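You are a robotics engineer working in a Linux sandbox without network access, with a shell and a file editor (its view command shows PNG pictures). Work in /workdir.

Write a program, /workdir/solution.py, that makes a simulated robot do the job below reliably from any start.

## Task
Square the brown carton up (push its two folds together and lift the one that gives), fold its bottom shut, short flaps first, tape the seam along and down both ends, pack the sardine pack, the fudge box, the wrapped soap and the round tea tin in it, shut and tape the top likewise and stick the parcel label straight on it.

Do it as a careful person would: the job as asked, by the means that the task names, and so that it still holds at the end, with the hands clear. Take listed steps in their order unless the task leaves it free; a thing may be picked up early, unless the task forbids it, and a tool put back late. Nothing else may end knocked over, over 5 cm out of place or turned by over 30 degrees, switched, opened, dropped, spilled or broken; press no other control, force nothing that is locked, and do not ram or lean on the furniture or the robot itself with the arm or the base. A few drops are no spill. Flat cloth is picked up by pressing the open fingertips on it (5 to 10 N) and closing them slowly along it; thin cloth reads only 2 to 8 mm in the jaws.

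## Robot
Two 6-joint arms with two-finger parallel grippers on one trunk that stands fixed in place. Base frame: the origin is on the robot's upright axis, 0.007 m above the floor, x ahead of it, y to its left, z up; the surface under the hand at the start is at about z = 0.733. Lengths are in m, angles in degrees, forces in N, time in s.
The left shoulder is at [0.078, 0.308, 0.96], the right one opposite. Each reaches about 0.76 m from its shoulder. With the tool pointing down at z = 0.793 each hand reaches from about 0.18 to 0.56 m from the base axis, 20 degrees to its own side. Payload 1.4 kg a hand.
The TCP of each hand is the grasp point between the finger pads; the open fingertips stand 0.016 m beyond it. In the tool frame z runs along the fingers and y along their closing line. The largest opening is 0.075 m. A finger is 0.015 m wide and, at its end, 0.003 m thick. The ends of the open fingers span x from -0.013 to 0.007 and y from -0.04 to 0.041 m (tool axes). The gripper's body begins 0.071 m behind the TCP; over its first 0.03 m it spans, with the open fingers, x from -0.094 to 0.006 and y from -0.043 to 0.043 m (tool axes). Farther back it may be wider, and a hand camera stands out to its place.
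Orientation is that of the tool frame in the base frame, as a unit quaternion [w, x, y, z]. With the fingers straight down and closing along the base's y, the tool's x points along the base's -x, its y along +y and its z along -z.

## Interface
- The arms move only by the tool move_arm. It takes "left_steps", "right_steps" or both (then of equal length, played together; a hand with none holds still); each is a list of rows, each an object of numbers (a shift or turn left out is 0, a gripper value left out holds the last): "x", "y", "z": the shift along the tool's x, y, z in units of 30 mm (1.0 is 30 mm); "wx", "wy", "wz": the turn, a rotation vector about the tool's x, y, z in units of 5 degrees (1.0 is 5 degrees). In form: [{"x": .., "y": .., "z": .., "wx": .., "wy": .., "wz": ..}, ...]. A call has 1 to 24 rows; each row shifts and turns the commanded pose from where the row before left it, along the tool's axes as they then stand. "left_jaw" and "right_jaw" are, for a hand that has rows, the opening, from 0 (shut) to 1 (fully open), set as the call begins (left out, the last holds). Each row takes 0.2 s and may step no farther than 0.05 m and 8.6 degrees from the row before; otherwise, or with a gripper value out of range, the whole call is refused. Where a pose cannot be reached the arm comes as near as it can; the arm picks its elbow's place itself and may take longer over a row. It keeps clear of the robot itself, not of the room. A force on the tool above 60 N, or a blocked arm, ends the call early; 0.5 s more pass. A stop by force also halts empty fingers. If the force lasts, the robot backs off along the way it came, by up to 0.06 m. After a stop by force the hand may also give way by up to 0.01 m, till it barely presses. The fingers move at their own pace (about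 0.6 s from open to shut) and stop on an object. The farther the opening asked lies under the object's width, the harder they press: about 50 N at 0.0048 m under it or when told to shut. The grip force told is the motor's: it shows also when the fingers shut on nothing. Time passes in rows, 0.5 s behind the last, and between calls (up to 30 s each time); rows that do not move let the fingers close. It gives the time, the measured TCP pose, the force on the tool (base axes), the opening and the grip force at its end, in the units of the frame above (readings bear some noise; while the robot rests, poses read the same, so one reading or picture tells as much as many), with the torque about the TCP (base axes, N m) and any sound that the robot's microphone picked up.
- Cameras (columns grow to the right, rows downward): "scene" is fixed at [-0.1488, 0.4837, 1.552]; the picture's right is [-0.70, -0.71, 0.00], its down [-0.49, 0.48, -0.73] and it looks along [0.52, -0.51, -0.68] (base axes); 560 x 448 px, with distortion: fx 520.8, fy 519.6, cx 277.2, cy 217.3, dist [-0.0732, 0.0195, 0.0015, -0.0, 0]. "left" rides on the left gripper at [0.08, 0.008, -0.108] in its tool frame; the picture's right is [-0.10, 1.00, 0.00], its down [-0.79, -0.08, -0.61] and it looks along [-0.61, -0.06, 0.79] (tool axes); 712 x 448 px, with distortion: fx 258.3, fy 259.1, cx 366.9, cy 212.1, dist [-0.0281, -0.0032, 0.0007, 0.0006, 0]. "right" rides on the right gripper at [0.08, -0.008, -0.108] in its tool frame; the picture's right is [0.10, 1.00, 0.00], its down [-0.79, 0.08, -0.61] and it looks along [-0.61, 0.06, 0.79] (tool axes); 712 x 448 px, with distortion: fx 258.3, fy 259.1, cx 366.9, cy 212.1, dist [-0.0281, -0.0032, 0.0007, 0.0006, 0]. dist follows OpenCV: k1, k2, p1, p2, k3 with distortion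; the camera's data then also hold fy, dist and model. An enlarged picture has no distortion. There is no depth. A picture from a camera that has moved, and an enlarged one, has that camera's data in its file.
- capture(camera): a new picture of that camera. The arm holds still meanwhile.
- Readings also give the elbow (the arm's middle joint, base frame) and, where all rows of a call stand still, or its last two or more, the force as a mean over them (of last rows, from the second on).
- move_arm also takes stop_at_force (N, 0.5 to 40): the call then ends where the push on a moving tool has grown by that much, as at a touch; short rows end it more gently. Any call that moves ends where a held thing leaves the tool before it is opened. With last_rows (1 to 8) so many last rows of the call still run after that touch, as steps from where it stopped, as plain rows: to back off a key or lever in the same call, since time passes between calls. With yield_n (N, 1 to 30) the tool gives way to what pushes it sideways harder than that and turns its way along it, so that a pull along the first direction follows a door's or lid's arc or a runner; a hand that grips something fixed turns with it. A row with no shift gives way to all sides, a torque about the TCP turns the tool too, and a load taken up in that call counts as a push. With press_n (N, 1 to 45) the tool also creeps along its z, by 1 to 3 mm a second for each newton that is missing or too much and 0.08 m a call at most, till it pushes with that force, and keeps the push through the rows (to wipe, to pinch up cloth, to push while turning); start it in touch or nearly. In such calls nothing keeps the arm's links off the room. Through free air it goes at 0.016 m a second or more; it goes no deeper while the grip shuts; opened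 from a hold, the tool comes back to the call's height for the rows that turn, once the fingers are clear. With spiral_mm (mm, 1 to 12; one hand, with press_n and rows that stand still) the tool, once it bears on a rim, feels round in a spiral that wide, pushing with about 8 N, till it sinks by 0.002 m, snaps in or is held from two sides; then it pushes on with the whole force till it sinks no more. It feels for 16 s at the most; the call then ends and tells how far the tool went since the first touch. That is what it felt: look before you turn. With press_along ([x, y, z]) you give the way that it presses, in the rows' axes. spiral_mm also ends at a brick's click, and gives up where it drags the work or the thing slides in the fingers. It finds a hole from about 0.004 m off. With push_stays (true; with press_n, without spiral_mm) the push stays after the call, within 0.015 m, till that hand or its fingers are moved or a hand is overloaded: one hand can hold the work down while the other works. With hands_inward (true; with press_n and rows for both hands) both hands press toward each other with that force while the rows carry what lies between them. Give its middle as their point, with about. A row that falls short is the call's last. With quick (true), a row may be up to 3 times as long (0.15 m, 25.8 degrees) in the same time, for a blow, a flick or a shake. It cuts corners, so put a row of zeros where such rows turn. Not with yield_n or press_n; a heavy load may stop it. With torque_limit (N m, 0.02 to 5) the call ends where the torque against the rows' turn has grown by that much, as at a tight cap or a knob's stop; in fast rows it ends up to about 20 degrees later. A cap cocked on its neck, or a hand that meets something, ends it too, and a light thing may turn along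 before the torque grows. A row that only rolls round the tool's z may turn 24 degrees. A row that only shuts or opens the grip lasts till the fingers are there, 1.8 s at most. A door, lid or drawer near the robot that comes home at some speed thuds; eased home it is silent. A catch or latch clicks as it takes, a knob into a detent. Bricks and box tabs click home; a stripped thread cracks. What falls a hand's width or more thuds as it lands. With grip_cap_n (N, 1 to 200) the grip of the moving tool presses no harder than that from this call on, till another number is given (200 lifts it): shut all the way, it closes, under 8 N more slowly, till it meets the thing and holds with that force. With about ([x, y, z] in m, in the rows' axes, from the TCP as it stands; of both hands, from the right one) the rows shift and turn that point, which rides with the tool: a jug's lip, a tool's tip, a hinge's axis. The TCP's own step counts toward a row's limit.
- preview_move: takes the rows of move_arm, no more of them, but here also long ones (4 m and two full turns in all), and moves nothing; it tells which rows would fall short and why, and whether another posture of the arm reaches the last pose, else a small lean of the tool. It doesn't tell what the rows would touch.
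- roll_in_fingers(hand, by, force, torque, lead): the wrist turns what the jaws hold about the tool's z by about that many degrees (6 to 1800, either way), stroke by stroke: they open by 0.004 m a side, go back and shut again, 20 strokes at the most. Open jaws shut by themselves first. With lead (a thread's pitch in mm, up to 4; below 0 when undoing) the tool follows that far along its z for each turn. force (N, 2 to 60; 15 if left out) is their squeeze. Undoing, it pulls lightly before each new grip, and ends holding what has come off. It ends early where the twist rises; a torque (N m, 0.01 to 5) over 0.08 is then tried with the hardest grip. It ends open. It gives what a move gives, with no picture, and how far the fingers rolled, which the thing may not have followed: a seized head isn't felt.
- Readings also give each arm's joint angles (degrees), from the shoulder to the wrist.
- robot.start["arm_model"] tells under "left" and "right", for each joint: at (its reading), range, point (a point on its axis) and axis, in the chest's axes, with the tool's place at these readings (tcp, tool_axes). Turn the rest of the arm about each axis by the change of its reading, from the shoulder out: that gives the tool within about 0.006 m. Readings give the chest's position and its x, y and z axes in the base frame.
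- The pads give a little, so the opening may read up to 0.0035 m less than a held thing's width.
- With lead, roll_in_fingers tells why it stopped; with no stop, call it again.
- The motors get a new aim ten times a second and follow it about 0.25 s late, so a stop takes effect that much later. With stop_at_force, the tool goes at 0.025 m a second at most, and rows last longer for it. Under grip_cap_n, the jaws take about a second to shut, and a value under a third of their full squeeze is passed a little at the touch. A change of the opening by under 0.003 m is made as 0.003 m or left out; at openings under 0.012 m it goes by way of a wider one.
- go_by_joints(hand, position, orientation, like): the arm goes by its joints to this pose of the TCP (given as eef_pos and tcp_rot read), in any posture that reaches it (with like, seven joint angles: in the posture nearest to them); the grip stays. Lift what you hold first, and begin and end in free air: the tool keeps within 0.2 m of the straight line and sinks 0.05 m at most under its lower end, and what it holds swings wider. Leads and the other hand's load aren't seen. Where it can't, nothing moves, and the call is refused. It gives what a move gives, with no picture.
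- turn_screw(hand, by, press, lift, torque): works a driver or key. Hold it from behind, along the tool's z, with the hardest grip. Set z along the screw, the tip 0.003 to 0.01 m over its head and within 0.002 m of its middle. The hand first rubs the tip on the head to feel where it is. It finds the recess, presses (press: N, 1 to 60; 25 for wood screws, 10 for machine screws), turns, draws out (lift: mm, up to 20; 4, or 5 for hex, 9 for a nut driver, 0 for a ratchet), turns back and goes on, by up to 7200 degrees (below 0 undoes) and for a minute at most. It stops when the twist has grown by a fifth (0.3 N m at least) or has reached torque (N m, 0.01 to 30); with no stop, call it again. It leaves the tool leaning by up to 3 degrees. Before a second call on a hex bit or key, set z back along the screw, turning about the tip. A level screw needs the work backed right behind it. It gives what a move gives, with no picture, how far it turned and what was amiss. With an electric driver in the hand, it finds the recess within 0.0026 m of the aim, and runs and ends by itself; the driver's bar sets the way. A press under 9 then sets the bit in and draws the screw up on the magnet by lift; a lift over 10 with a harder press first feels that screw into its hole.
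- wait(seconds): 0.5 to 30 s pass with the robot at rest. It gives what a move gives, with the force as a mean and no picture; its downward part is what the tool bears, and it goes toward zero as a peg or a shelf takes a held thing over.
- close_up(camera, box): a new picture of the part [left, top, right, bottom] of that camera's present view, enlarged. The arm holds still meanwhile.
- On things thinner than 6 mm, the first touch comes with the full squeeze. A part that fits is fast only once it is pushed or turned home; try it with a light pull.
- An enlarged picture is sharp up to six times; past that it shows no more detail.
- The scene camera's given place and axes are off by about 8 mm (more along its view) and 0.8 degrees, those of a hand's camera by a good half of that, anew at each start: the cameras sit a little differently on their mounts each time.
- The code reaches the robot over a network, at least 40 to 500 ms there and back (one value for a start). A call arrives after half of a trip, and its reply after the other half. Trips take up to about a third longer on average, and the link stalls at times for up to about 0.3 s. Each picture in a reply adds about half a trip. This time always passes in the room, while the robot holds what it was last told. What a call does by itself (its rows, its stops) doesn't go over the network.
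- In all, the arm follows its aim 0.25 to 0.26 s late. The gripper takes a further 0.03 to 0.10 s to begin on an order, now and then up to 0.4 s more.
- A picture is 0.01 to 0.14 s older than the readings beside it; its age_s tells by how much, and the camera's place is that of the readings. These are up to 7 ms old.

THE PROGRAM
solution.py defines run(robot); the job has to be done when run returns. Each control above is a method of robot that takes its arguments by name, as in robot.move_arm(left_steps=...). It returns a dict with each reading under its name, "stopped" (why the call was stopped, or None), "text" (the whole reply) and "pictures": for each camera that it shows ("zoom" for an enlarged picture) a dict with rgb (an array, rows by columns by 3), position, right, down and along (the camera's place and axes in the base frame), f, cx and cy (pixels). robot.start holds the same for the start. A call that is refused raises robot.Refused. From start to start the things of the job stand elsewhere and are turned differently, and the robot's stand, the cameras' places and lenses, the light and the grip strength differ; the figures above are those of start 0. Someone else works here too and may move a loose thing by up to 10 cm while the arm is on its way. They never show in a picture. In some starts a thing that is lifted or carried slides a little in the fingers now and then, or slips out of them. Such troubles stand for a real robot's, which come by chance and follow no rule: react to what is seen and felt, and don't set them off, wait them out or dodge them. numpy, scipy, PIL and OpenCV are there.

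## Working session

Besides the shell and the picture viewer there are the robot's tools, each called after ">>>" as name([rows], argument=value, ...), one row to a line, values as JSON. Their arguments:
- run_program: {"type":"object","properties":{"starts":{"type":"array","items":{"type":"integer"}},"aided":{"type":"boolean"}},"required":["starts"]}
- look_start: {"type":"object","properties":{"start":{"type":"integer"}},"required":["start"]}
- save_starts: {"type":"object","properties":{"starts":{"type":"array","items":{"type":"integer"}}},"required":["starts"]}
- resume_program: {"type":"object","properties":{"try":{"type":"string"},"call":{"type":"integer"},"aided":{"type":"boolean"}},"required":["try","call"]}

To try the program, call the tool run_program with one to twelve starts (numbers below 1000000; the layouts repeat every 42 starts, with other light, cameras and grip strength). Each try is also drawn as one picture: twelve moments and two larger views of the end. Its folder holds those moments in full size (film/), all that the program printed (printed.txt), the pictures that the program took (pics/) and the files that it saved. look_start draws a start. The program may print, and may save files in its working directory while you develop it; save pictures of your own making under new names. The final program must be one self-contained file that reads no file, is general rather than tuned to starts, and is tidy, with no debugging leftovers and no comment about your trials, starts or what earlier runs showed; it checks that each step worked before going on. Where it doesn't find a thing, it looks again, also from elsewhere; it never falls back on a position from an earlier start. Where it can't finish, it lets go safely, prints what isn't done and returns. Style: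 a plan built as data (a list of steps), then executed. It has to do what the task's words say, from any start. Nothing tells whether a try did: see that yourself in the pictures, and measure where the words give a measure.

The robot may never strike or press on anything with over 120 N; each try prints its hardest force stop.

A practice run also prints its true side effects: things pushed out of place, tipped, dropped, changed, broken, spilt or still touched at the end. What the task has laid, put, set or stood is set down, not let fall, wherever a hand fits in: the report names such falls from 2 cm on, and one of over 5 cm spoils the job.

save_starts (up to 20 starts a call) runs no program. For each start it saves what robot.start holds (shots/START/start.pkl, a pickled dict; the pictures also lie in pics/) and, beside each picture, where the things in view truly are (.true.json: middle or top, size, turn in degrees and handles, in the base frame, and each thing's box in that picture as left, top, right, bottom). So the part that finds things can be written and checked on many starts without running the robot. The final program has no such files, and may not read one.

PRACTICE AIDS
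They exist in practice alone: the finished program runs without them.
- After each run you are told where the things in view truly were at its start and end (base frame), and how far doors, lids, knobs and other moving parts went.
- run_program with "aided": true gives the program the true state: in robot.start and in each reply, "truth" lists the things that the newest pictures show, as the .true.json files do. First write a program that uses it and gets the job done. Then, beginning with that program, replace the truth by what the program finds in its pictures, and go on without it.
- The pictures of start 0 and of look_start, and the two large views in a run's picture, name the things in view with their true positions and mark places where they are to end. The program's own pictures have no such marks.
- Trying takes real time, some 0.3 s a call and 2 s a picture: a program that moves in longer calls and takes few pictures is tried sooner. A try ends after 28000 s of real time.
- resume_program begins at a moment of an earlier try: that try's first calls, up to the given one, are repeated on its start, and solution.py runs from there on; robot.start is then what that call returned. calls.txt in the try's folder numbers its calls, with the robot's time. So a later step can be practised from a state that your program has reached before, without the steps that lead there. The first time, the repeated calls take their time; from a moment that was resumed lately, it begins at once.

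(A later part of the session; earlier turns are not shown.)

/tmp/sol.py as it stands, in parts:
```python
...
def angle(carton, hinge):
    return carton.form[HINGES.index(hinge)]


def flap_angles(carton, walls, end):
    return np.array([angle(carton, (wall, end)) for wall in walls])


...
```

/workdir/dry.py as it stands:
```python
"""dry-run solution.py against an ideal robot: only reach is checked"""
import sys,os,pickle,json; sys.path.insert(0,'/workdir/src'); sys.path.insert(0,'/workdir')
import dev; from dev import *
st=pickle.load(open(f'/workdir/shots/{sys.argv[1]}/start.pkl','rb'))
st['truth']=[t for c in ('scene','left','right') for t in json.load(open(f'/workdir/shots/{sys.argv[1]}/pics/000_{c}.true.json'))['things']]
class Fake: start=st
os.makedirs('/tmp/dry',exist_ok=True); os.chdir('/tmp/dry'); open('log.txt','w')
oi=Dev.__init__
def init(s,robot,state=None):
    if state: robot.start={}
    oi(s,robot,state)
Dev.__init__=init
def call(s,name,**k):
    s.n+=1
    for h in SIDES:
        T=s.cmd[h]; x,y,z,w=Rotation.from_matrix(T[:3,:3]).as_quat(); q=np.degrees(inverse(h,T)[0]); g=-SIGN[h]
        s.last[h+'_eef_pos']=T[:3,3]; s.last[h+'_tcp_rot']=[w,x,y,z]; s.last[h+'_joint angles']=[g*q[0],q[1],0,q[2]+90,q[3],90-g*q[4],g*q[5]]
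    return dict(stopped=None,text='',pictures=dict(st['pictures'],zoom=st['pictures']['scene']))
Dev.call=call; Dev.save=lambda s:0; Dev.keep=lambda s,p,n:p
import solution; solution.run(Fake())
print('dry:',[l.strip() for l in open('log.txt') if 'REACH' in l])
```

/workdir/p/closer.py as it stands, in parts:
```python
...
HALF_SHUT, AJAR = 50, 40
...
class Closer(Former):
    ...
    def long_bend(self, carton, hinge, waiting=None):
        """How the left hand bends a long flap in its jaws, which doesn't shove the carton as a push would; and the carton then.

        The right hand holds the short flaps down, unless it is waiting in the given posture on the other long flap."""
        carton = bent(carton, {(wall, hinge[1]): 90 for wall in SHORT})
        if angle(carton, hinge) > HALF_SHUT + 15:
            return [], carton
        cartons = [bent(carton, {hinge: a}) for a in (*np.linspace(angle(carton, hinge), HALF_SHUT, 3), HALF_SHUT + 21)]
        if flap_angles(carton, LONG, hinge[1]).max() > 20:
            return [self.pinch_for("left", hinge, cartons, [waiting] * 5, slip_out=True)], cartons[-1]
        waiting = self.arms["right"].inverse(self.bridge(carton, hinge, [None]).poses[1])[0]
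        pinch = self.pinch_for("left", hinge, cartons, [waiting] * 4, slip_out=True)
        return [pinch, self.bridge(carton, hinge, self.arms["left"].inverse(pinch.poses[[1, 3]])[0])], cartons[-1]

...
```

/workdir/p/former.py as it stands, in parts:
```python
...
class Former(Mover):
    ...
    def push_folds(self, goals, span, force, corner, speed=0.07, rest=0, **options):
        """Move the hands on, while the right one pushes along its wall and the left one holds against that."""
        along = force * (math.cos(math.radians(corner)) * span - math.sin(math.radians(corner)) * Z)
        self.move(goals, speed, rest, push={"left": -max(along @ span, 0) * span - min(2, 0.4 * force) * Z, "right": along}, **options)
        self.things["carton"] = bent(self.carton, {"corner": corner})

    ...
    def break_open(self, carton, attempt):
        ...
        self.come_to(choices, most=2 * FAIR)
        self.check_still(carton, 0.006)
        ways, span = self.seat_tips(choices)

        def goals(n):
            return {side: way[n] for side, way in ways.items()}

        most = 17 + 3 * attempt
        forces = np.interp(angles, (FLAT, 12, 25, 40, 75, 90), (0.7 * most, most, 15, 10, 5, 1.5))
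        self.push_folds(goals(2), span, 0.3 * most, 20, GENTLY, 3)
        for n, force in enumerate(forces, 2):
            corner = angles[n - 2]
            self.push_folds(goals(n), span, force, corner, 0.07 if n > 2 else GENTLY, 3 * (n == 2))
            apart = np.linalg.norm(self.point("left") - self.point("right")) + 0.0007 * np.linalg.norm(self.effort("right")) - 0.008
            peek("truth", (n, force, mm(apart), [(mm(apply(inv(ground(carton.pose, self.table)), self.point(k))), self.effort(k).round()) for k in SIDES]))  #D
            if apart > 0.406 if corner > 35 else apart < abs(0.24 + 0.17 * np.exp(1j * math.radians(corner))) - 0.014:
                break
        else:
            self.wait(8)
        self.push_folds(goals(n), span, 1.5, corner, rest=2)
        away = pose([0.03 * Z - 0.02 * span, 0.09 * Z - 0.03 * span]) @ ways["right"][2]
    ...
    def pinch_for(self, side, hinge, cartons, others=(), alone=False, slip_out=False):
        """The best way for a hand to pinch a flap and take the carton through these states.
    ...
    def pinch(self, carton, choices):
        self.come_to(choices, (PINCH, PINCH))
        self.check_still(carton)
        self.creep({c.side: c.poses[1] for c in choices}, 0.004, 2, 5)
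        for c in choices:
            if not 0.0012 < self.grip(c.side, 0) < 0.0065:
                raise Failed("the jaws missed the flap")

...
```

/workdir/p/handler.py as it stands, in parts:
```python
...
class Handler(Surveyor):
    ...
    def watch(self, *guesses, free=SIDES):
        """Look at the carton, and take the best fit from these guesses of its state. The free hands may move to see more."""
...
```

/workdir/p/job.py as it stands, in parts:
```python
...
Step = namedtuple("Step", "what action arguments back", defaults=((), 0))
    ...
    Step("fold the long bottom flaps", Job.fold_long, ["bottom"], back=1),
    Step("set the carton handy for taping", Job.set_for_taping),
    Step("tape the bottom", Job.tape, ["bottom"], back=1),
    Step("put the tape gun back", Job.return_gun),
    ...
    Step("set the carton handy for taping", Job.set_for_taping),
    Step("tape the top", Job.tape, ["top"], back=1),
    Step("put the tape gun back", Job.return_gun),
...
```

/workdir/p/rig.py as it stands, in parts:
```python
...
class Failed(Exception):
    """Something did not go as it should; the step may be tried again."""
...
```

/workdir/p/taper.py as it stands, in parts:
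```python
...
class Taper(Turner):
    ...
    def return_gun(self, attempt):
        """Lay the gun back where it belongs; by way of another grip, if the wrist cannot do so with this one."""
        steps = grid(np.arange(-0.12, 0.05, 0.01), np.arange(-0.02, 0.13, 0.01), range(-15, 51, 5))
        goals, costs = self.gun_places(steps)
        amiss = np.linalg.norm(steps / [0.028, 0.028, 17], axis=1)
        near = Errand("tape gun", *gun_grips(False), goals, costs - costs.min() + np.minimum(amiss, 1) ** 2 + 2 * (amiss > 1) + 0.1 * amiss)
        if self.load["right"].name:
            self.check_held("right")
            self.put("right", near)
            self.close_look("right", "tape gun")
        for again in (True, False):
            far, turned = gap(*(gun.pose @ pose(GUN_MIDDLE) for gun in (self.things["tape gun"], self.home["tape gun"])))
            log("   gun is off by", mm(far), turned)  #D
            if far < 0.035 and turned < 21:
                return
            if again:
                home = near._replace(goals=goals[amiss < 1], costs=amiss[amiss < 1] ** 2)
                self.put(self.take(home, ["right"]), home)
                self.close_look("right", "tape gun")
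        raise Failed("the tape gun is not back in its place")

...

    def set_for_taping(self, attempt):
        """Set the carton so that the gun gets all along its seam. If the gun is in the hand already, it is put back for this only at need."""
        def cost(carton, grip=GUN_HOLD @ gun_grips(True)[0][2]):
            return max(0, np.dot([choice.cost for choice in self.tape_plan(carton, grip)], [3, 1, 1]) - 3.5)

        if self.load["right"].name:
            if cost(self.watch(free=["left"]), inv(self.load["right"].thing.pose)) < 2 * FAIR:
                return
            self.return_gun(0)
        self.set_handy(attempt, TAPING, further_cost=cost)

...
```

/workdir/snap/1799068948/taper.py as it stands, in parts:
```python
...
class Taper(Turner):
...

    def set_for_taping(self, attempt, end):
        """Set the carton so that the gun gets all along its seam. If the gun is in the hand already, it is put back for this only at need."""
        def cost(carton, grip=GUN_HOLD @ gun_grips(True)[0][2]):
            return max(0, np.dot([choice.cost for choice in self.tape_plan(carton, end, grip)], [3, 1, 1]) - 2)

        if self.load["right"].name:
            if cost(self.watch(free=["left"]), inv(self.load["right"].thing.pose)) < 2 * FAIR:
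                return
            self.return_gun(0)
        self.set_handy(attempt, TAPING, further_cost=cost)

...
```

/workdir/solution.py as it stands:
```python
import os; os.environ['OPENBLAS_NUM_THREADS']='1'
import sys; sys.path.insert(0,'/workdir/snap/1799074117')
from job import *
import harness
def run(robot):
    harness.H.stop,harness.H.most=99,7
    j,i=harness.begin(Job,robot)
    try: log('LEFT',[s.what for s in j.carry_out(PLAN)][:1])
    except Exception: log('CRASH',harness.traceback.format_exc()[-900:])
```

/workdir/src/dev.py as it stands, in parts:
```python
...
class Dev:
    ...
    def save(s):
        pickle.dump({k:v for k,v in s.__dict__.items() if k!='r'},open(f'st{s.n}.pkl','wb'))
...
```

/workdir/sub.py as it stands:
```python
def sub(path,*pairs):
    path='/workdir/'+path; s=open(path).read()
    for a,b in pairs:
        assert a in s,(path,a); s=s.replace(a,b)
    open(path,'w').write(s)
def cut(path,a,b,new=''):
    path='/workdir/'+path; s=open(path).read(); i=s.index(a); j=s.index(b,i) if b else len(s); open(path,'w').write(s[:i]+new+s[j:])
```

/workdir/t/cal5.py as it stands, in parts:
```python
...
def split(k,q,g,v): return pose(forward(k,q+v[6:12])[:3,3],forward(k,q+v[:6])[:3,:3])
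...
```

```bash
cd /workdir; cat > e1.py <<'E'
from sub import *
sub('p/former.py',
("(0.7 * most, most, 15, 10, 5, 1.5))","(0.7 * most, most, 0.5 * most + 8, 0.5 * most + 3.5, 5, 1.5))"),
("self.push_folds(goals(n), span, force, corner, 0.07 if n > 2 else GENTLY, 3 * (n == 2))","self.push_folds(goals(n), span, force, max(0.82 * corner, corner - 5), 0.07 if n > 2 else GENTLY, 3 * (n == 2))"))
sub('p/closer.py',
("""        if angle(carton, hinge) > HALF_SHUT + 15:
            return [], carton
""",""),
("""            return [self.pinch_for("left", hinge, cartons, [waiting] * 5, slip_out=True)], cartons[-1]
""","""            pinch = self.pinch_for("left", hinge, cartons, [waiting] * 5, slip_out=True)
            return ([], carton) if angle(carton, hinge) > (AJAR if pinch.cost > DOABLE else HALF_SHUT + 15) else ([pinch], cartons[-1])
"""))
sub('p/taper.py',
("def set_for_taping(self, attempt):","def set_for_taping(self, attempt, end):"),
("""        if self.load["right"].name:
            if cost(self.watch(free=["left"]), inv(self.load["right"].thing.pose)) < 2 * FAIR:
                return
            self.return_gun(0)
""","""        if self.load["right"].name:
            folded = flap_angles(self.watch(free=["left"]), LONG, end).min() > AJAR - 5
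            if folded and cost(self.carton, inv(self.load["right"].thing.pose)) < 2 * FAIR:
                return
            self.return_gun(0)
            if not folded:
                raise Failed("a long flap has risen")
"""))
sub('p/job.py',
("""Job.set_for_taping),
    Step("tape the bottom\"""","""Job.set_for_taping, ["bottom"], back=1),
    Step("tape the bottom\""""),
("""Job.set_for_taping),
    Step("tape the top\"""","""Job.set_for_taping, ["top"], back=1),
    Step("tape the top\""""))
E
PYTHONPATH=. python3 e1.py; cat p/turner.py; cd t; grep -n "set_for_taping" *.py | head
```

```text
from closer import *

# ---------------------------------------------------------------- moving the carton between both hands

CLAMP = 11

# Held at this point of its short walls, the carton swings open end up and hangs aslant. It needs this height to swing.
PIVOT, SWING = np.array([0, 0.022, 0.039]), 0.172


class Turner(Closer):
    """Moves the carton, once its folded flaps have stiffened it, clamped between the shut fingertips."""

    def clamp_for(self, cartons, pivot):
        """The best way for both hands to press on the short walls, at this point of them, while the carton goes through these states."""
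        solids, choices, others = self.solids("carton"), [], ()
        for side in SIDES:
            normals = [SIGN[side] * seam_frame(carton)[:3, 0] for carton in cartons]
            facing = normals[0] @ ANY_TURN
            stages = []
            for carton, normal in zip(cartons, normals):
                turns = rot(Z, heading(normal) - heading(normals[0])) @ ANY_TURN
                poses = tip_at(apply(carton.pose, pivot) + (LENGTH + CARD) / 2 * normal, turns) @ pose(np.tanh(8 * facing) * [0.008, 0.003, 0])
                stages.append(Stage(poses, 0, solids, shape("carton", carton)))
            before, after = (Stage(pose(0.045 * normals[n]) @ stages[n].poses, 0, solids + stages[n].touched) for n in (0, -1))
            stages = [before, *stages, after]
            stages[:len(others)] = [stage._replace(other=q) for stage, q in zip(stages, others)]
            choices.append(self.choose(side, stages, 3 * (facing[:, 2] + 0.75) ** 2 + 4 * np.maximum(0, np.abs(facing[:, 0]) - 0.6)))
            others = self.arms[side].inverse(choices[-1].poses)[0]
        return choices

    def clamp_through(self, cartons, choices):
        """Clamp the carton, take it through its states, and let it go."""
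        self.come_to(choices)
        self.check_still(cartons[0], 0.008)
        self.creep({c.side: blend(c.poses[0], c.poses[1], np.array([0.75])) for c in choices}, 0.003, 2, 4, speed=0.06)
        self.move({c.side: c.poses[1] for c in choices}, GENTLY)
        for n, carton in enumerate(cartons):
            along, aloft = seam_frame(carton)[:3, 0], 0 < n < len(cartons) - 1 and not self.packed
            self.load = {side: Load(weight=aloft * CARTON_WEIGHT / 2) for side in SIDES}
            self.creep({c.side: c.poses[n + 1] for c in choices}, 0.006, 1 + (n > 0), 4, speed=0.05, rest=3,
                       push={side: -SIGN[side] * CLAMP * along for side in SIDES})
            self.things["carton"] = carton
            self.shoot("scene")  #D
            peek("truth", (mm(carton.pose[:3, 3] - self.table * Z), [(mm(self.lag(s)), self.effort(s).round()) for s in SIDES]))  #D
            if np.linalg.norm(self.point("left") - self.point("right")) < LENGTH - 0.025:
                raise Failed("the carton slipped from between the hands")
        self.ease(*SIDES)
        self.move({c.side: c.poses[-1] for c in choices}, 0.06)
        self.step_back()

    def shift(self, carton, places, costs, further_cost=lambda there: 0):
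        """Move the carton by the best of these poses, the first of which leaves it in place. Packed, it is slid; else it is lifted."""
        def plan(n):
            if n == 0:
                return further_cost(carton), ([], [])
            goal = places[n] @ carton.pose
            way = blend(carton.pose, goal, np.array([0.5])) if self.packed else pose(0.012 * Z) @ blend(carton.pose, goal, np.array([0, 1]))
            cartons = [carton._replace(pose=P) for P in (carton.pose, *way, goal)]
            choices = self.clamp_for(cartons, -0.005 * Z if self.packed else np.sign(goal[2, 2]) * 0.012 * Z)
            return max(FAIR, *(c.cost for c in choices)) - FAIR + further_cost(cartons[-1]), (cartons, choices)

        cartons, choices = cheapest_of(costs, plan, 25)[1]
        log("   shift", costs[0], further_cost(carton), costs.min(), *((why(*choices), mm(cartons[-1].pose[:2, 3]), heading(cartons[-1].pose[:3, 0]), further_cost(cartons[-1])) if cartons else ()))  #D
        if cartons:
            self.clamp_through(cartons, choices)
            far, turned = gap(self.watch().pose, cartons[-1].pose)
            if far > 0.02 or turned > 4.5 or further_cost(self.carton) > further_cost(cartons[-1]) + 1.5:
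                raise Failed("the carton is not where it was put")

    def set_handy(self, attempt, yaw=FOLDING, **options):
        """Move the carton to where the hands can best work on it, with its length at this heading, unless it stands about so."""
        carton = self.watch()
        places, cost = self.work_spots([carton], yaw, 0.0125)
        cost[0] -= 0.6 + attempt ** 2
        self.shift(carton, places, cost, **options)

    def turn_over(self, attempt):
        """Lift the carton by its open end, so that it swings round, and set it down on its taped bottom."""
        carton = self.watch()
        if carton.pose[2, 2] > 0.9:
            return
        upright = resting(carton._replace(pose=ground(carton.pose, 0)), self.table)
        places, cost = self.work_spots([upright])

        def plan(n):
            goal, way = places[n // 2] @ upright.pose, (1, -1)[n % 2]
            pivot, edge = PIVOT * [1, way, 1], np.array([0, -way * (WIDTH + CARD) / 2, -(HEIGHT + CARD) / 2])
            landing = goal @ pose(edge, rot(X, way * np.array([38, 26, 13, 0]))) @ pose(-edge)
            swings = pose([*apply(carton.pose, pivot)[:2], self.table + SWING], upright.pose[:3, :3] @ rot(X, way * np.array([32, -10, 80, 120]))) @ pose(-pivot)
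            cartons = [carton._replace(pose=P) for P in (carton.pose, swings[0], pose(0.02 * Z) @ landing[0], *landing)]
            choices = self.clamp_for(cartons, pivot)
            room = self.crowding(np.r_[swings, landing], shape("carton", carton._replace(pose=pose())), self.solids("carton"), 0.025, 1).max()
            return room + sum(c.cost for c in choices), (cartons, choices)

        cost, (cartons, choices) = cheapest_of(np.repeat(cost, 2) + np.random.default_rng(attempt).uniform(0, 0.3, 2 * len(cost)), plan, 10)
        log("   turn", cost, why(*choices), mm(cartons[-1].pose[:2, 3]), heading(cartons[-1].pose[:3, 0]))  #D
        self.clamp_through(cartons, choices)
        if self.find_carton().pose[2, 2] < 0.9:
            raise Failed("the carton did not land on its bottom")
smoke.py:8:(R,'crease_short',0,'fold_short','bottom'),(R,'fold_short',0,'fold_long','bottom'),(R,'fold_long',0,'set_for_taping'),(R,'set_for_taping',0,'tape','bottom'),(R,'tape',0,'return_gun'),(R,'return_gun',0,'turn_over'),(R,'pack',3,'set_handy'),(R,'set_handy',0,'crease_short','top'),
```

```bash
cd /workdir; sed -i "s/(R,'fold_long',0,'set_for_taping')/(R,'fold_long',0,'set_for_taping','bottom')/" t/smoke.py; cd t; timeout 570 python3 smoke.py 2>&1 | tail -40 | cut -c1-200
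```

```text
lay_handy ok; pack the fingers met something on their way to the sardine pack; open_up ok; square ok; square ok; crease_short ok; fold_short ok; fold_long ok; set_for_taping ok; tape the tape did not 
 lay_label CRASH ['lay_label:94', 'check_label:41', 'fit:165'] object of type 'NoneType' has no len()

 press_label CRASH ['press_label:124', 'refit:92', 'fit:165'] object of type 'NoneType' has no len()
```

```bash
cd /workdir; python3 build.py; python3 -m pyflakes solution.py 2>&1 | head; head -30 solution.py
```

```text
2767 lines 173 wide
python3.13: No module named pyflakes
"""Forms a carton, tapes its bottom, packs four goods in it, tapes its top and labels it.

PLAN, at the end of the file, lists the steps. Each step looks afresh, works out postures that both arms can take,
acts, and checks its result. Things are found by fitting their shapes to the edges in the three cameras' pictures.
Poses are 4 x 4 matrices in the base frame; lengths are in m, forces in N, and angles in degrees, but for joints and nudges.
"""

import itertools
import math
from collections import namedtuple

import cv2
import numpy as np
from scipy.optimize import least_squares
from scipy.spatial import KDTree
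from scipy.spatial.transform import Rotation

# ---------------------------------------------------------------- geometry

X, Y, Z = np.eye(3)


def unit(v):
    v = np.asarray(v, float)
    return v / (np.linalg.norm(v, axis=-1, keepdims=True) + 1e-12)


def expm(v):
    """Rotation matrices for rotation vectors."""
    v = np.asarray(v, float)
```

>>> run_program(starts=[44,60])

```text
start 44: the program ran to its end; ended at 2169 s after 1659 calls; force stops 0; side effects: none; picture: runs/097_start44/film.png
truly, at the start (base frame, m): brown carton middle [0.299, -0.274, 0.742], turned -106.0 degrees; sardine pack middle [0.385, 0.076, 0.753], turned 143.0 degrees; brown carton inside top [0.256, -0.262, 0.829], turned -106.0 degrees; fudge box middle [0.291, -0.024, 0.759], turned -29.0 degrees; wrapped soap middle [0.435, -0.055, 0.754], turned -154.0 degrees; round tea tin middle [0.533, 0.146, 0.761], turned 79.0 degrees; parcel label middle [0.547, -0.092, 0.816], turned -105.0 degrees; brown carton left wall middle [0.309, -0.24, 0.749], turned to 2.0 degrees (shut 90.0, open 0.0); brown carton left bottom flap middle [0.222, -0.215, 0.749], turned to 0.0 degrees (shut 90.0, open 0.0); brown carton front bottom flap middle [0.209, -0.248, 0.742], turned to 0.0 degrees (shut 90.0, open 0.0); brown carton back wall middle [0.252, -0.437, 0.752], turned to 178.0 degrees (shut 90.0, open 0.0); brown carton left top flap middle [0.395, -0.265, 0.749], turned to 0.0 degrees (shut 90.0, open 0.0); brown carton front top flap middle [0.389, -0.3, 0.742], turned to 0.0 degrees (shut 90.0, open 0.0); brown carton back bottom flap middle [0.162, -0.411, 0.752], turned to 0.0 degrees (shut 90.0, open 0.0); brown carton back top flap middle [0.342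, -0.463, 0.752], turned to 0.0 degrees (shut 90.0, open 0.0); brown carton right wall middle [0.242, -0.471, 0.745], turned to 2.0 degrees (shut 90.0, open 0.0)
truly, at the end (base frame, m): brown carton middle [0.451, -0.158, 0.793], turned -51.0 degrees; parcel label middle [0.383, -0.211, 0.845], turned -141.0 degrees; brown carton back top flap middle [0.349, -0.241, 0.844], turned to 90.2 degrees (shut 90.0, open 0.0); brown carton back wall middle [0.316, -0.268, 0.793], turned to 90.1 degrees (shut 90.0, open 0.0); brown carton right top flap middle [0.433, -0.274, 0.84], turned to 90.0 degrees (shut 90.0, open 0.0); brown carton left top flap middle [0.334, -0.152, 0.84], turned to 90.0 degrees (shut 90.0, open 0.0); brown carton front top flap middle [0.417, -0.186, 0.843], turned to 90.2 degrees (shut 90.0, open 0.0); brown carton left wall middle [0.306, -0.119, 0.793], turned to 89.9 degrees (shut 90.0, open 0.0); brown carton right wall middle [0.46, -0.308, 0.793], turned to 89.9 degrees (shut 90.0, open 0.0); brown carton back bottom flap middle [0.349, -0.241, 0.742], turned to 90.0 degrees (shut 90.0, open 0.0); label feeder middle [0.573, -0.099, 0.778], turned -105.0 degrees; blue tape gun middle [0.299, -0.654, 0.77], turned -5.0 degrees
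truly, parts that move: brown carton left wall turns from 90 (shut) to 0 (open) degrees: 2 at the start, 2 to 135 on the way, 89.9 at the end; brown carton left bottom flap turns from 90 (shut) to 0 (open) degrees: 0 at the start, -4.5 to 134.9 on the way, 89.7 at the end; brown carton front bottom flap turns from 90 (shut) to 0 (open) degrees: 0 at the start, -4 to 90.3 on the way, 90 at the end; brown carton back wall turns from 90 (shut) to 0 (open) degrees: 178 at the start, 45 to 178 on the way, 90.1 at the end; brown carton left top flap turns from 90 (shut) to 0 (open) degrees: 0 at the start, -0.6 to 126.6 on the way, 90 at the end; brown carton front top flap turns from 90 (shut) to 0 (open) degrees: 0 at the start, -1.3 to 90.3 on the way, 90.2 at the end; brown carton back bottom flap turns from 90 (shut) to 0 (open) degrees: 0 at the start, -14.4 to 90.3 on the way, 90 at the end; brown carton back top flap turns from 90 (shut) to 0 (open) degrees: 0 at the start, -23.2 to 90.3 on the way, 90.2 at the end
Could not open the carton and stand it up: the carton did not open.
Could not open the carton and stand it up: the carton did not open.
Could not tape the bottom: stopped in row 4 (right hand): the held thing left the tool; the commanded pose is now the measured one.
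Could not fold the long top flaps: the jaws missed the flap.
The parcel is packed, taped and labelled.

start 60: the program crashed; ended at 1280 s after 914 calls; force stops 0; side effects: gift soap is still touched; picture: runs/097_start60/film.png
truly, at the start (base frame, m): brown carton middle [0.338, -0.18, 0.751], turned -62.0 degrees; sardine pack middle [0.231, 0.266, 0.763], turned -86.0 degrees; brown carton inside top [0.298, -0.201, 0.838], turned -62.0 degrees; fudge box middle [0.352, 0.163, 0.766], turned -98.0 degrees; wrapped soap middle [0.227, -0.002, 0.764], turned 105.0 degrees; round tea tin middle [0.312, 0.02, 0.768], turned 176.0 degrees; parcel label middle [0.485, 0.069, 0.824], turned -88.0 degrees; brown carton left wall middle [0.322, -0.149, 0.758], turned to 2.0 degrees (shut 90.0, open 0.0); brown carton front bottom flap middle [0.255, -0.224, 0.751], turned to 0.0 degrees (shut 90.0, open 0.0); brown carton left bottom flap middle [0.242, -0.191, 0.758], turned to 0.0 degrees (shut 90.0, open 0.0); brown carton back wall middle [0.417, -0.331, 0.761], turned to 178.0 degrees (shut 90.0, open 0.0); brown carton back bottom flap middle [0.333, -0.374, 0.761], turned to 0.0 degrees (shut 90.0, open 0.0); brown carton left top flap middle [0.401, -0.107, 0.758], turned to 0.0 degrees (shut 90.0, open 0.0); brown carton front top flap middle [0.421, -0.137, 0.751], turned to 0.0 degrees (shut 90.0, open 0.0); brown carton right wall middle [0.433, -0.362, 0.754], turned to 2.0 degrees (shut 90.0, open 0.0); brown carton right bottom flap middle [0.353, -0.404, 0.754], turned to -0.0 degrees (shut 90.0, open 0.0)
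truly, at the end (base frame, m): brown carton middle [0.497, -0.16, 0.801], turned -64.0 degrees; sardine pack middle [0.429, -0.129, 0.77], turned 116.0 degrees; brown carton inside top [0.419, -0.198, 0.757], turned -64.0 degrees; fudge box middle [0.483, -0.229, 0.774], turned 115.0 degrees; wrapped soap middle [0.427, 0.073, 1.013], turned -95.0 degrees; round tea tin middle [0.252, 0.097, 0.768], turned 66.0 degrees; parcel label middle [0.485, 0.069, 0.824], turned -88.0 degrees; brown carton back top flap middle [0.342, -0.236, 0.895], turned to 1.0 degrees (shut 90.0, open 0.0); brown carton left top flap middle [0.366, -0.089, 0.891], turned to 0.1 degrees (shut 90.0, open 0.0); brown carton front top flap middle [0.497, -0.161, 0.895], turned to 0.4 degrees (shut 90.0, open 0.0); brown carton right top flap middle [0.472, -0.307, 0.891], turned to 1.5 degrees (shut 90.0, open 0.0); brown carton back wall middle [0.341, -0.237, 0.801], turned to 90.1 degrees (shut 90.0, open 0.0); brown carton left wall middle [0.366, -0.089, 0.801], turned to 89.9 degrees (shut 90.0, open 0.0); brown carton right wall middle [0.472, -0.308, 0.801], turned to 89.9 degrees (shut 90.0, open 0.0); brown carton back bottom flap middle [0.38, -0.218, 0.751], turned to 90.2 degrees (shut 90.0, open 0.0); label feeder middle [0.511, 0.07, 0.787], turned -88.0 degrees
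truly, parts that move: brown carton left wall turns from 90 (shut) to 0 (open) degrees: 2 at the start, 2 to 135 on the way, 89.9 at the end; brown carton front bottom flap turns from 90 (shut) to 0 (open) degrees: 0 at the start, -6.2 to 90.3 on the way, 90.2 at the end; brown carton left bottom flap turns from 90 (shut) to 0 (open) degrees: 0 at the start, -0.7 to 134.8 on the way, 89.9 at the end; brown carton back wall turns from 90 (shut) to 0 (open) degrees: 178 at the start, 45 to 178 on the way, 90.1 at the end; brown carton back bottom flap turns from 90 (shut) to 0 (open) degrees: 0 at the start, -20.4 to 90.3 on the way, 90.2 at the end; brown carton left top flap turns from 90 (shut) to 0 (open) degrees: 0 at the start, 0 to 0.1 on the way, 0.1 at the end; brown carton front top flap turns from 90 (shut) to 0 (open) degrees: 0 at the start, 0 to 1.3 on the way, 0.4 at the end; brown carton right wall turns from 90 (shut) to 0 (open) degrees: 2 at the start, 2 to 135 on the way, 89.9 at the end
Could not find the things: the sardine pack is nowhere in sight.
Could not pack the wrapped soap: stopped in row 4 (left hand): the held thing left the tool; the commanded pose is now the measured one.
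Traceback (most recent call last):
  File "solution.py", line 2765, in run
    left = Job(robot).carry_out(PLAN)
  File "solution.py", line 2721, in carry_out
    step.action(self, failures[n], *step.arguments)
    ~~~~~~~~~~~^^^^^^^^^^^^^^^^^^^^^^^^^^^^^^^^^^^^
  File "solution.py", line 2506, in pack
    self.look_inside(name)
    ~~~~~~~~~~~~~~~~^^^^^^
  File "solution.py", line 2466, in look_inside
    ways = [way._replace(form=self.things[good].form) for way in stances(good, self.table + FLOOR)]
                              ~~~~~~~~~~~^^^^^^
KeyError: 'wrapped soap'
```

```bash
cd /workdir; cat p/packer.py; cat p/mover.py; ls runs/097_start60; sed -n '880,914p' runs/097_start60/calls.txt | cut -c1-220
```

```text
from taper import *

# ---------------------------------------------------------------- packing

# How high the floor inside the carton lies. Where the goods go, in their order: how far towards an end, and how far away from the robot.
FLOOR, BERTHS = 0.0075, ((0.057, 0.044), (0.057, 0.046), (0.052, -0.016), (0.022, -0.016))

# The tint that the card gives to the light in there.
LIGHT_INSIDE = np.float32([0.08, 0.13])


class Packer(Taper):
    """Lays the goods side by side in the carton."""

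    def watch_packed(self, free=SIDES):
        """Look at the carton. What is packed has gone with it."""
        carton = self.watch(free=free)
        self.things.update({name: thing._replace(pose=carton.pose @ thing.pose) for name, thing in self.packed.items()})
        return carton

    def look_inside(self, name):
        """Look down into the carton: note where the packed goods lie by now, and the named one if it shows there."""
        floor = ground(self.carton.pose, self.table + FLOOR)
        poses = viewpoints("right", floor[:3, 3], (0.36, 0.4), (80, 88))
        self.go("right", self.choose("right", [Stage(poses, OPEN, self.solids(), other=self.joints("left"))], stay=0.3).poses[0], OPEN)
        views, area = self.look(["right"]), np.repeat(floor[:2, 3], 2) + [-0.12, 0.12, -0.12, 0.12]
        views[0].tones[..., :2] -= LIGHT_INSIDE
        for good in {*self.packed, name}:
            ways = [way._replace(form=self.things[good].form) for way in stances(good, self.table + FLOOR)]
            seen = search(good, views, ways, area, shape("carton", self.carton), lift=0.003, form=[0.02])
            peek("seen", self, good, views, seen)  #D
            if seen.score > SEEN and (np.abs(apply(inv(floor), seen.thing.pose[:3, 3])[:2]) < [LENGTH / 2, WIDTH / 2]).all():
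                self.note_packed(good, seen.thing)

    def note_packed(self, name, thing):
        self.things[name], self.packed[name] = thing, thing._replace(pose=inv(self.carton.pose) @ thing.pose)

    def packing(self, name, half):
        """The errand of laying a good with these half sizes at the next berth, or else where there is room, or else on another good."""
        along, across = BERTHS[len(self.packed)]
        floor = ground(self.carton.pose, self.table + FLOOR) @ turn(Z, 180 * (self.carton.pose[0, 1] < 0))
        others = moved(inv(floor), [shape(other, self.things[other])[0] for other in self.packed])
        spots = grid(np.linspace(-0.063, 0.063, 19), (-0.023, -0.017, -0.011, 0.01, 0.028, 0.039, 0.045), [0])
        spots = np.vstack([spots] + [other.pose[:3, 3] * [1, 1, 2] for other in others])
        costs = np.minimum(((np.abs(spots[:, 0]) - along) / 0.016) ** 2 + ((spots[:, 1] - across) / 0.007) ** 2, 2.5) + 2 * (spots[:, 2] > 0)
        rim = corners([Solid(pose(0.01 * Z), half * [1, 1, 0], None, GOODS[name][2])])
        reach = spots[:, None] + np.vstack([rim, rim * [0.5, 1, 1] * (half[0] > 0.03), rim * [1, 0, 1], grid([0], (-1, 0, 1), [1]) * [0, half[1] + 0.004, 0.01]])
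        for other in others:
            costs += (spots[:, 2] == 0) * 4 * np.maximum(0, 1 - distance(reach, other).min(1) / 0.007) ** 2
        lean = 8 + 270 * spots[:, 1]
        goals = floor @ pose(spots + np.outer(half[2] + half[1] * np.radians(lean), Z), rot(X, lean))[costs < costs.min() + 2]
        fence = [Solid(plate.pose @ pose(0.03 * Y), plate.half + 0.03 * Y) for hinge, plate in carton_plates(self.carton).items() if "bottom" not in hinge]
        fence += [other._replace(half=other.half - 0.011) for other in moved(floor, others)]
        return Errand(name, *grips_on(half), np.r_[goals, goals @ turn(Z, 180)], np.tile(costs[costs < costs.min() + 2] - costs.min(), 2), HEIGHT + FLAP + 0.025, fence)

    def bring_near(self, name):
        """Set a good where the right hand can take it. If other goods fill that part of the table, one of them is moved first."""
        thing = self.things[name]
        offers = [(costs[0] + 6 * (other != name), spots[0], other) for other in GOODS if other not in self.packed
                  for spots, costs in [self.free_spots(name, thing, (), 5, other)]]
        spot, other = cheapest(offers)[1:]
        log("   offers", [(o[2], o[0]) for o in offers])  #D
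        if other != name:
            self.shift_aside(other, [Solid(spot, level_frames(name, thing)[1])])
        self.shift_aside(name, handy=5)

    def pack(self, attempt, name):
        """Lay a good in the carton. One that is out of the right hand's reach is first brought nearer."""
        self.watch_packed()
        if attempt and not self.load["right"].name:
            self.look_inside(name)
        if name in self.packed:
            return self.forget_packed()
        if not self.load["right"].name:
            self.review()
            if attempt:
                self.things[name] = self.hunt(name)
            errand = self.packing(name, level_frames(name, self.things[name])[1])
            cost = self.pick_plan("right", errand)[0]
            log("   pack", name, cost)  #D
            if cost > FAIR:
                self.bring_near(name)
            self.take(errand, ["right"])
        half = level_frames(name, self.load["right"].thing._replace(pose=self.load["right"].grip @ self.load["right"].thing.pose))[1]
        for _ in range(3):
            carton, choice = self.carton, self.put_plan("right", self.packing(name, half))
            self.make_way(choice)
            self.come_to([choice], [None])
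            self.check_held("right")
            if gap(self.watch_packed(free=()).pose, carton.pose)[0] < 0.01:
                break
        self.put("right", self.packing(name, half))
        self.note_packed(name, self.things[name])
        self.look_inside(name)
        self.forget_packed()

    def forget_packed(self):
        self.things = {name: thing for name, thing in self.things.items() if name not in self.packed}
from handler import *

# ---------------------------------------------------------------- picking and placing the goods

SQUEEZE = {"sardine pack": 13, "fudge box": 6, "wrapped soap": 11, "tea tin": 13, "tape gun": 200}

# Where the jaws take the gun's handle, in the gun's frame.
GUN_HOLD = pose([-0.186, 0.031, 0])

# A thing to be moved: the grips that will do and the level frames where it may end, each with their costs;
# the height to come down from; and the solids that hem the hand in there, which has to be put up with.
Errand = namedtuple("Errand", "name grips prefer goals costs rise fence", defaults=(None, None, 0.06, []))


def level_frames(name, thing):
    """Frames where a thing is held, with z up and y along a way in which the jaws may close on it; and its half sizes in them."""
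    if name == "tape gun":
        return (thing.pose @ GUN_HOLD)[None], np.array([0.06, 0.011, 0.029])
    solid = shape(name, thing)[0]
    up = int(np.abs(solid.pose[2, :3]).argmax())
    across, along = sorted(set(range(3)) - {up}, key=lambda k: solid.half[k])
    yaws = np.arange(0, 360, 20) if solid.sides > 4 and up == 2 else heading(solid.pose[:3, along]) + np.array([0, 180])
    return pose(solid.pose[:3, 3], rot(Z, yaws)), solid.half[[along, across, up]]


def grips_on(half):
    """Tool poses in the level frame of a thing with these half sizes, and what each costs."""
    tilt, off = grid(range(-48, 49, 6), (0, -0.25, 0.25) if half[0] > 0.03 else [0]).T
    turns = rot(Y, 180 + tilt)
    height = np.maximum(half[2] - 0.022, 0.005 - half[2] + 0.008 * np.abs(turns[:, 2]).sum(1))
    return tip_at(np.outer(off * half[0], X) + np.outer(height, Z) + 0.008 * turns[:, :, 2], turns), (tilt / 45) ** 2 + np.abs(off)


class Mover(Handler):
    """Moves the goods from place to place."""

    def close_look(self, side, name):
        """Find a thing afresh in a hand's camera and the scene's. Gives whether it lies about where it was."""
        thing = self.things[name]
        views = self.look((side, "scene"), corners(shape(name, thing)).mean(0) + 0.15 * grid((-1, 1), (-1, 1), [0]))
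        seen = self.find_near(name, views)
        peek("seen", self, name, views, seen)  #D
        if seen.score < SEEN:
            self.things[name] = self.hunt(name)
            return False
        slip = offset(views[0].eye, seen.fit.eyes[0])
        near = apply(views[0].eye @ inv(nudge(0.6 * slip)) @ inv(views[0].eye), seen.thing.pose[:3, 3])
        self.things[name] = seen.thing._replace(pose=pose(np.r_[near[:2], seen.thing.pose[2, 3]], seen.thing.pose[:3, :3]))
        return astray(name, thing, seen.thing) < 0.012

    def pick_plan(self, side, errand):
        """The best way for a hand to take a thing so that it can also put it at one of the goals, if there are any."""
        name, grips, prefer = errand[:3]
        frames, half = level_frames(name, self.things[name])
        if errand.goals is not None:
            pairs = (errand.goals @ grips[:, None]).reshape(-1, 4, 4)
            placing = self.rate(side, self.put_stages(errand, pairs, 2 * half[1]), np.add.outer(prefer, errand.costs).ravel(), 0, 3)
            prefer = np.minimum(placing.reshape(len(grips), -1).min(1), 99) - bool(errand.fence) * min(placing.min(), DOABLE)
        lean, twist = grid((0, -9, 9), (0, -8, 8) if name == "tape gun" else [0]).T
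        leans = pose(np.outer(0.0006 * np.abs(lean), Z), rot(Z, twist) @ rot(X, lean))
        poses = ((frames @ leans[:, None]).reshape(-1, 4, 4) @ grips[:, None]).reshape(-1, 4, 4)
        prefer = np.add.outer(prefer, np.repeat(np.abs(lean) / 6 + np.abs(twist) / 10, len(frames))).ravel()
        opening = min(OPEN, 2 * half[1] + 0.024)
        choice = self.choose(side, [Stage(pose(0.045 * Z) @ poses @ pose(-0.025 * Z), opening, self.solids()), Stage(poses, opening, self.solids(name))], prefer)
        return choice.cost, choice, grips[choice.index // (len(leans) * len(frames))], frames[choice.index % len(frames)], opening

    def put_stages(self, errand, poses, width):
        return [Stage(pose(up * Z) @ poses, width + 0.008, errand.fence or self.solids(errand.name)) for up in (errand.rise, errand.rise / 2, 0)]

    def push_free(self, name):
        """Push a good that the jaws cannot get round to where there is more room. Gives whether that could be done."""
        solids, ways = shape(name, self.things[name]), rot(Z, np.arange(0, 360, 20)) @ X

        def plan(n):
            line = [*solids[0].pose[:2, 3], self.table + 0.013] - np.outer(np.arange(0, 0.09, 0.002), ways[n])
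            behind = tip_at(line[(distance(line, solids[0]) > 0.014).argmax()], ANY_TURN)
            stages = [Stage(pose(0.02 * Z) @ behind @ pose(-0.03 * Z), 0, self.solids()), Stage(behind, 0, self.solids()),
                      Stage(pose(0.064 * ways[n]) @ behind, 0, self.solids(name))]
            choice = cheapest(self.choose(side, stages, 1 + ANY_TURN[:, 2, 2]) for side in SIDES)
            return choice.cost, choice

        choice = cheapest_of(self.crowding(pose(0.05 * ways), solids, self.solids(name), 0.055, 0.03), plan, 8)[1]
        log("   push", name, why(choice), mm(choice.poses[2][:3, 3] - choice.poses[1][:3, 3]))  #D
        if choice.cost > 1.5 * FAIR:
            return False
        self.make_way(choice)
        self.come_to([choice])
        self.creep({choice.side: choice.poses[1]}, 0.004, 2, 4, speed=0.04)
        self.move({choice.side: choice.poses[2]}, GENTLY)
        self.move({choice.side: self.drawn_back(choice.side, choice.poses[2], 0.07)}, 0.06)
        self.close_look(choice.side, name)
        return True

    def take(self, errand, sides=SIDES):
        """Pick a thing up with the hand that is best for the errand. Gives that hand."""
        name = errand.name
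        for left in range(5)[::-1]:
            cost, choice, grip, frame, opening = cheapest(self.pick_plan(side, errand) for side in sides)
            log("   pick", name, why(choice))  #D
            if cost > 1.5 * FAIR and sides == SIDES and left > 2 and self.push_free(name):
                continue
            side = choice.side
            self.make_way(choice)
            self.come_to([choice], [opening])
            if self.close_look(side, name):
                break
        else:
            raise Failed(f"the {name} does not stay where it was seen")
        frames, half = level_frames(name, self.things[name])
        found = frames[gap(frames, frame)[1].argmin()]
        goal = found @ inv(frame) @ choice.poses[1]
        self.creep({side: pose(0.034 * Z) @ goal}, 0.002, 2, speed=0.08)
        self.creep({side: goal}, 0.003, 3, 4, speed=0.035)
        if np.linalg.norm(self.lag(side) / [0.016, 0.016, 0.008]) > 1:
            log("   lag", mm(self.lag(side)), self.effort(side).round(), mm(self.point(side) - self.table * Z))  #D
            raise Failed(f"the fingers met something on their way to the {name}")
        if abs(self.grip(side, 0, SQUEEZE[name]) - 2 * half[1]) > 0.011:
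            raise Failed(f"the jaws missed the {name}")
        log("   gripped", name, mm(self.opening(side)), mm(2 * half[1]), self.reply[side + "_gripper_force"])  #D
        self.hold(side, name, self.things[name]._replace(pose=inv(found @ grip) @ self.things[name].pose), grip)
        self.move({side: self.drawn_back(side, goal, 0.07)}, 0.06)
        log("   lifted", mm(self.opening(side)), self.reply[side + "_gripper_force"])  #D
        self.check_held(side)
        return side

    def put_plan(self, side, errand):
        return self.choose(side, self.put_stages(errand, errand.goals @ self.load[side].grip, self.opening(side)), errand.costs)

    def put(self, side, errand):
        """Set what the hand holds down at the best of the errand's goals."""
        choice, width = self.put_plan(side, errand), self.opening(side)
        log("   put", errand.name, why(choice), mm(errand.goals[choice.index][:3, 3]))  #D
        self.make_way(choice)
        self.come_to([choice], [None])
        for up in (*np.linspace(errand.rise, 0.016, int(errand.rise / 0.035) + 1)[1:], 0):
            if up:
                self.creep({side: pose(up * Z) @ choice.poses[2]}, 0.003, 2, 4, {side: Z}, speed=0.06)
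            else:
                self.move({side: choice.poses[2]}, GENTLY, push={side: -2.5 * Z})
            log("     down", mm(up), mm(self.lag(side)), self.effort(side).round())  #D
            if self.lag(side)[2] < (-0.008 if up else -0.015) - 0.0015 * self.load[side].weight or self.opening(side) < 0.012:
                self.move({side: choice.poses[0]}, 0.08)
                raise Failed(f"the {errand.name} did not get down to its place")
        self.release(side, width + 0.011)
        self.creep({side: choice.poses[1::-1]}, 0.012, 3, 6, speed=0.08, grip_cap_n=200)

    def free_spots(self, name, thing, keep_off=(), handy=1.0, but=None):
        """Level frames for a thing on the table, the best first, and what each costs for lack of room and for being unhandy for the right arm."""
        half = level_frames(name, thing)[1]
        x, y, yaw = grid(np.arange(0.2, 0.6, 0.025), np.arange(-0.6, 0.45, 0.025), range(0, 180, 45)).T
        spots = pose(np.c_[x, y, np.full(len(x), self.table + half[2])], rot(Z, yaw))
        left, right = (np.hypot(x - SHOULDER[side][0], y - SHOULDER[side][1]) for side in SIDES)
        own = left if thing.pose[1, 3] > -0.1 else right
        cost = self.crowding(spots, [Solid(pose(), half)], self.solids(name, but) + list(keep_off), 0.055, 0.01) + 2 * np.hypot(x - thing.pose[0, 3], y - thing.pose[1, 3])
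        cost += handy * np.clip((right - 0.42) / 0.04, 0, 1.5) ** 2 + (np.maximum(0, np.abs(own - 0.34) - 0.1) / 0.03) ** 2 + (np.maximum(0, 0.28 - x) / 0.03) ** 2
        best = np.argsort(cost)[:200]
        spots = np.array([spots[best], spots[best] @ turn(Z, 180)])
        taking = self.rate("right", [Stage(spots @ pose((0.025 - half[2]) * Z, rot(Y, 162)), OPEN, self.solids(name, but, *["carton"] * lying(self.carton)))], stay=0)
        cost = cost[best] + handy * np.minimum(taking.reshape(2, -1).min(0) / FAIR, 1)
        best = np.argsort(cost)[:30]
        return np.concatenate(spots[:, best]), np.tile(cost[best], 2)

    def setting_down(self, name, thing, keep_off=(), handy=1.0):
        """The errand of setting a good on a free spot."""
        spots, costs = self.free_spots(name, thing, keep_off, handy)
        return Errand(name, *grips_on(level_frames(name, thing)[1]), spots, costs - costs[0])

    def shift_aside(self, name, keep_off=(), handy=1.0):
        errand = self.setting_down(name, self.things[name], keep_off, handy)
        side = self.take(errand)
        self.put(side, errand)
        self.close_look(side, name)
        self.step_back()

    def make_room(self, zone, *keep_off):
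        """Move the goods that reach into a solid out of it."""
        for name in GOODS:
            balls = balls_round(shape(name, self.things[name]), pose())
            if (distance(balls[:, :3], zone) < balls[:, 3]).any():
                self.shift_aside(name, [solid._replace(half=np.subtract(solid.half, 0.02)) for solid in (zone, *keep_off)])
calls.txt
film
film.png
pics
printed.txt
solution.py
880 1225.0 s close_up
881 1226.2 s move_arm
882 1227.0 s move_arm
883 1228.5 s move_arm
884 1231.1 s move_arm
885 1233.7 s move_arm
886 1235.5 s move_arm
887 1235.5 s capture
888 1235.6 s capture
889 1235.7 s close_up
890 1237.7 s move_arm
891 1242.3 s move_arm
892 1243.1 s move_arm
893 1244.5 s move_arm
894 1245.2 s move_arm
895 1247.5 s move_arm
896 1250.0 s wait
897 1251.2 s move_arm
898 1252.5 s move_arm
899 1253.7 s move_arm
900 1255.6 s move_arm
901 1259.0 s move_arm
902 1261.3 s move_arm
903 1262.3 s move_arm
904 1262.4 s capture
905 1262.5 s capture
906 1262.6 s close_up
907 1274.0 s capture
908 1274.1 s capture
909 1274.2 s capture
910 1275.2 s capture
911 1275.3 s capture
912 1275.4 s close_up
913 1280.3 s move_arm
914 1280.3 s capture
```

```bash
cd /workdir; ls runs/097_start60/pics | tail -12; python3 - <<'E'
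from PIL import Image
import glob
fs=[f for f in sorted(glob.glob('/workdir/runs/097_start60/pics/*.png'))][-13:]
print([f.split('/')[-1] for f in fs])
fs=[f for f in fs if 'left' in f][:3]+[fs[-2]]
W=Image.new('RGB',(1424,896))
for i,f in enumerate(fs): W.paste(Image.open(f).resize((712,448)),(712*(i%2),448*(i//2)))
W.save('/workdir/v/a.png')
E
```

```text
958_right.json
958_right.png
959_scene.json
959_scene.png
960_left.json
960_left.png
961_right.json
961_right.png
962_zoom.json
962_zoom.png
964_right.json
964_right.png
['936_left.png', '937_right.png', '938_zoom.png', '953_left.png', '954_right.png', '955_zoom.png', '956_left.png', '958_right.png', '959_scene.png', '960_left.png', '961_right.png', '962_zoom.png', '964_right.png']
```

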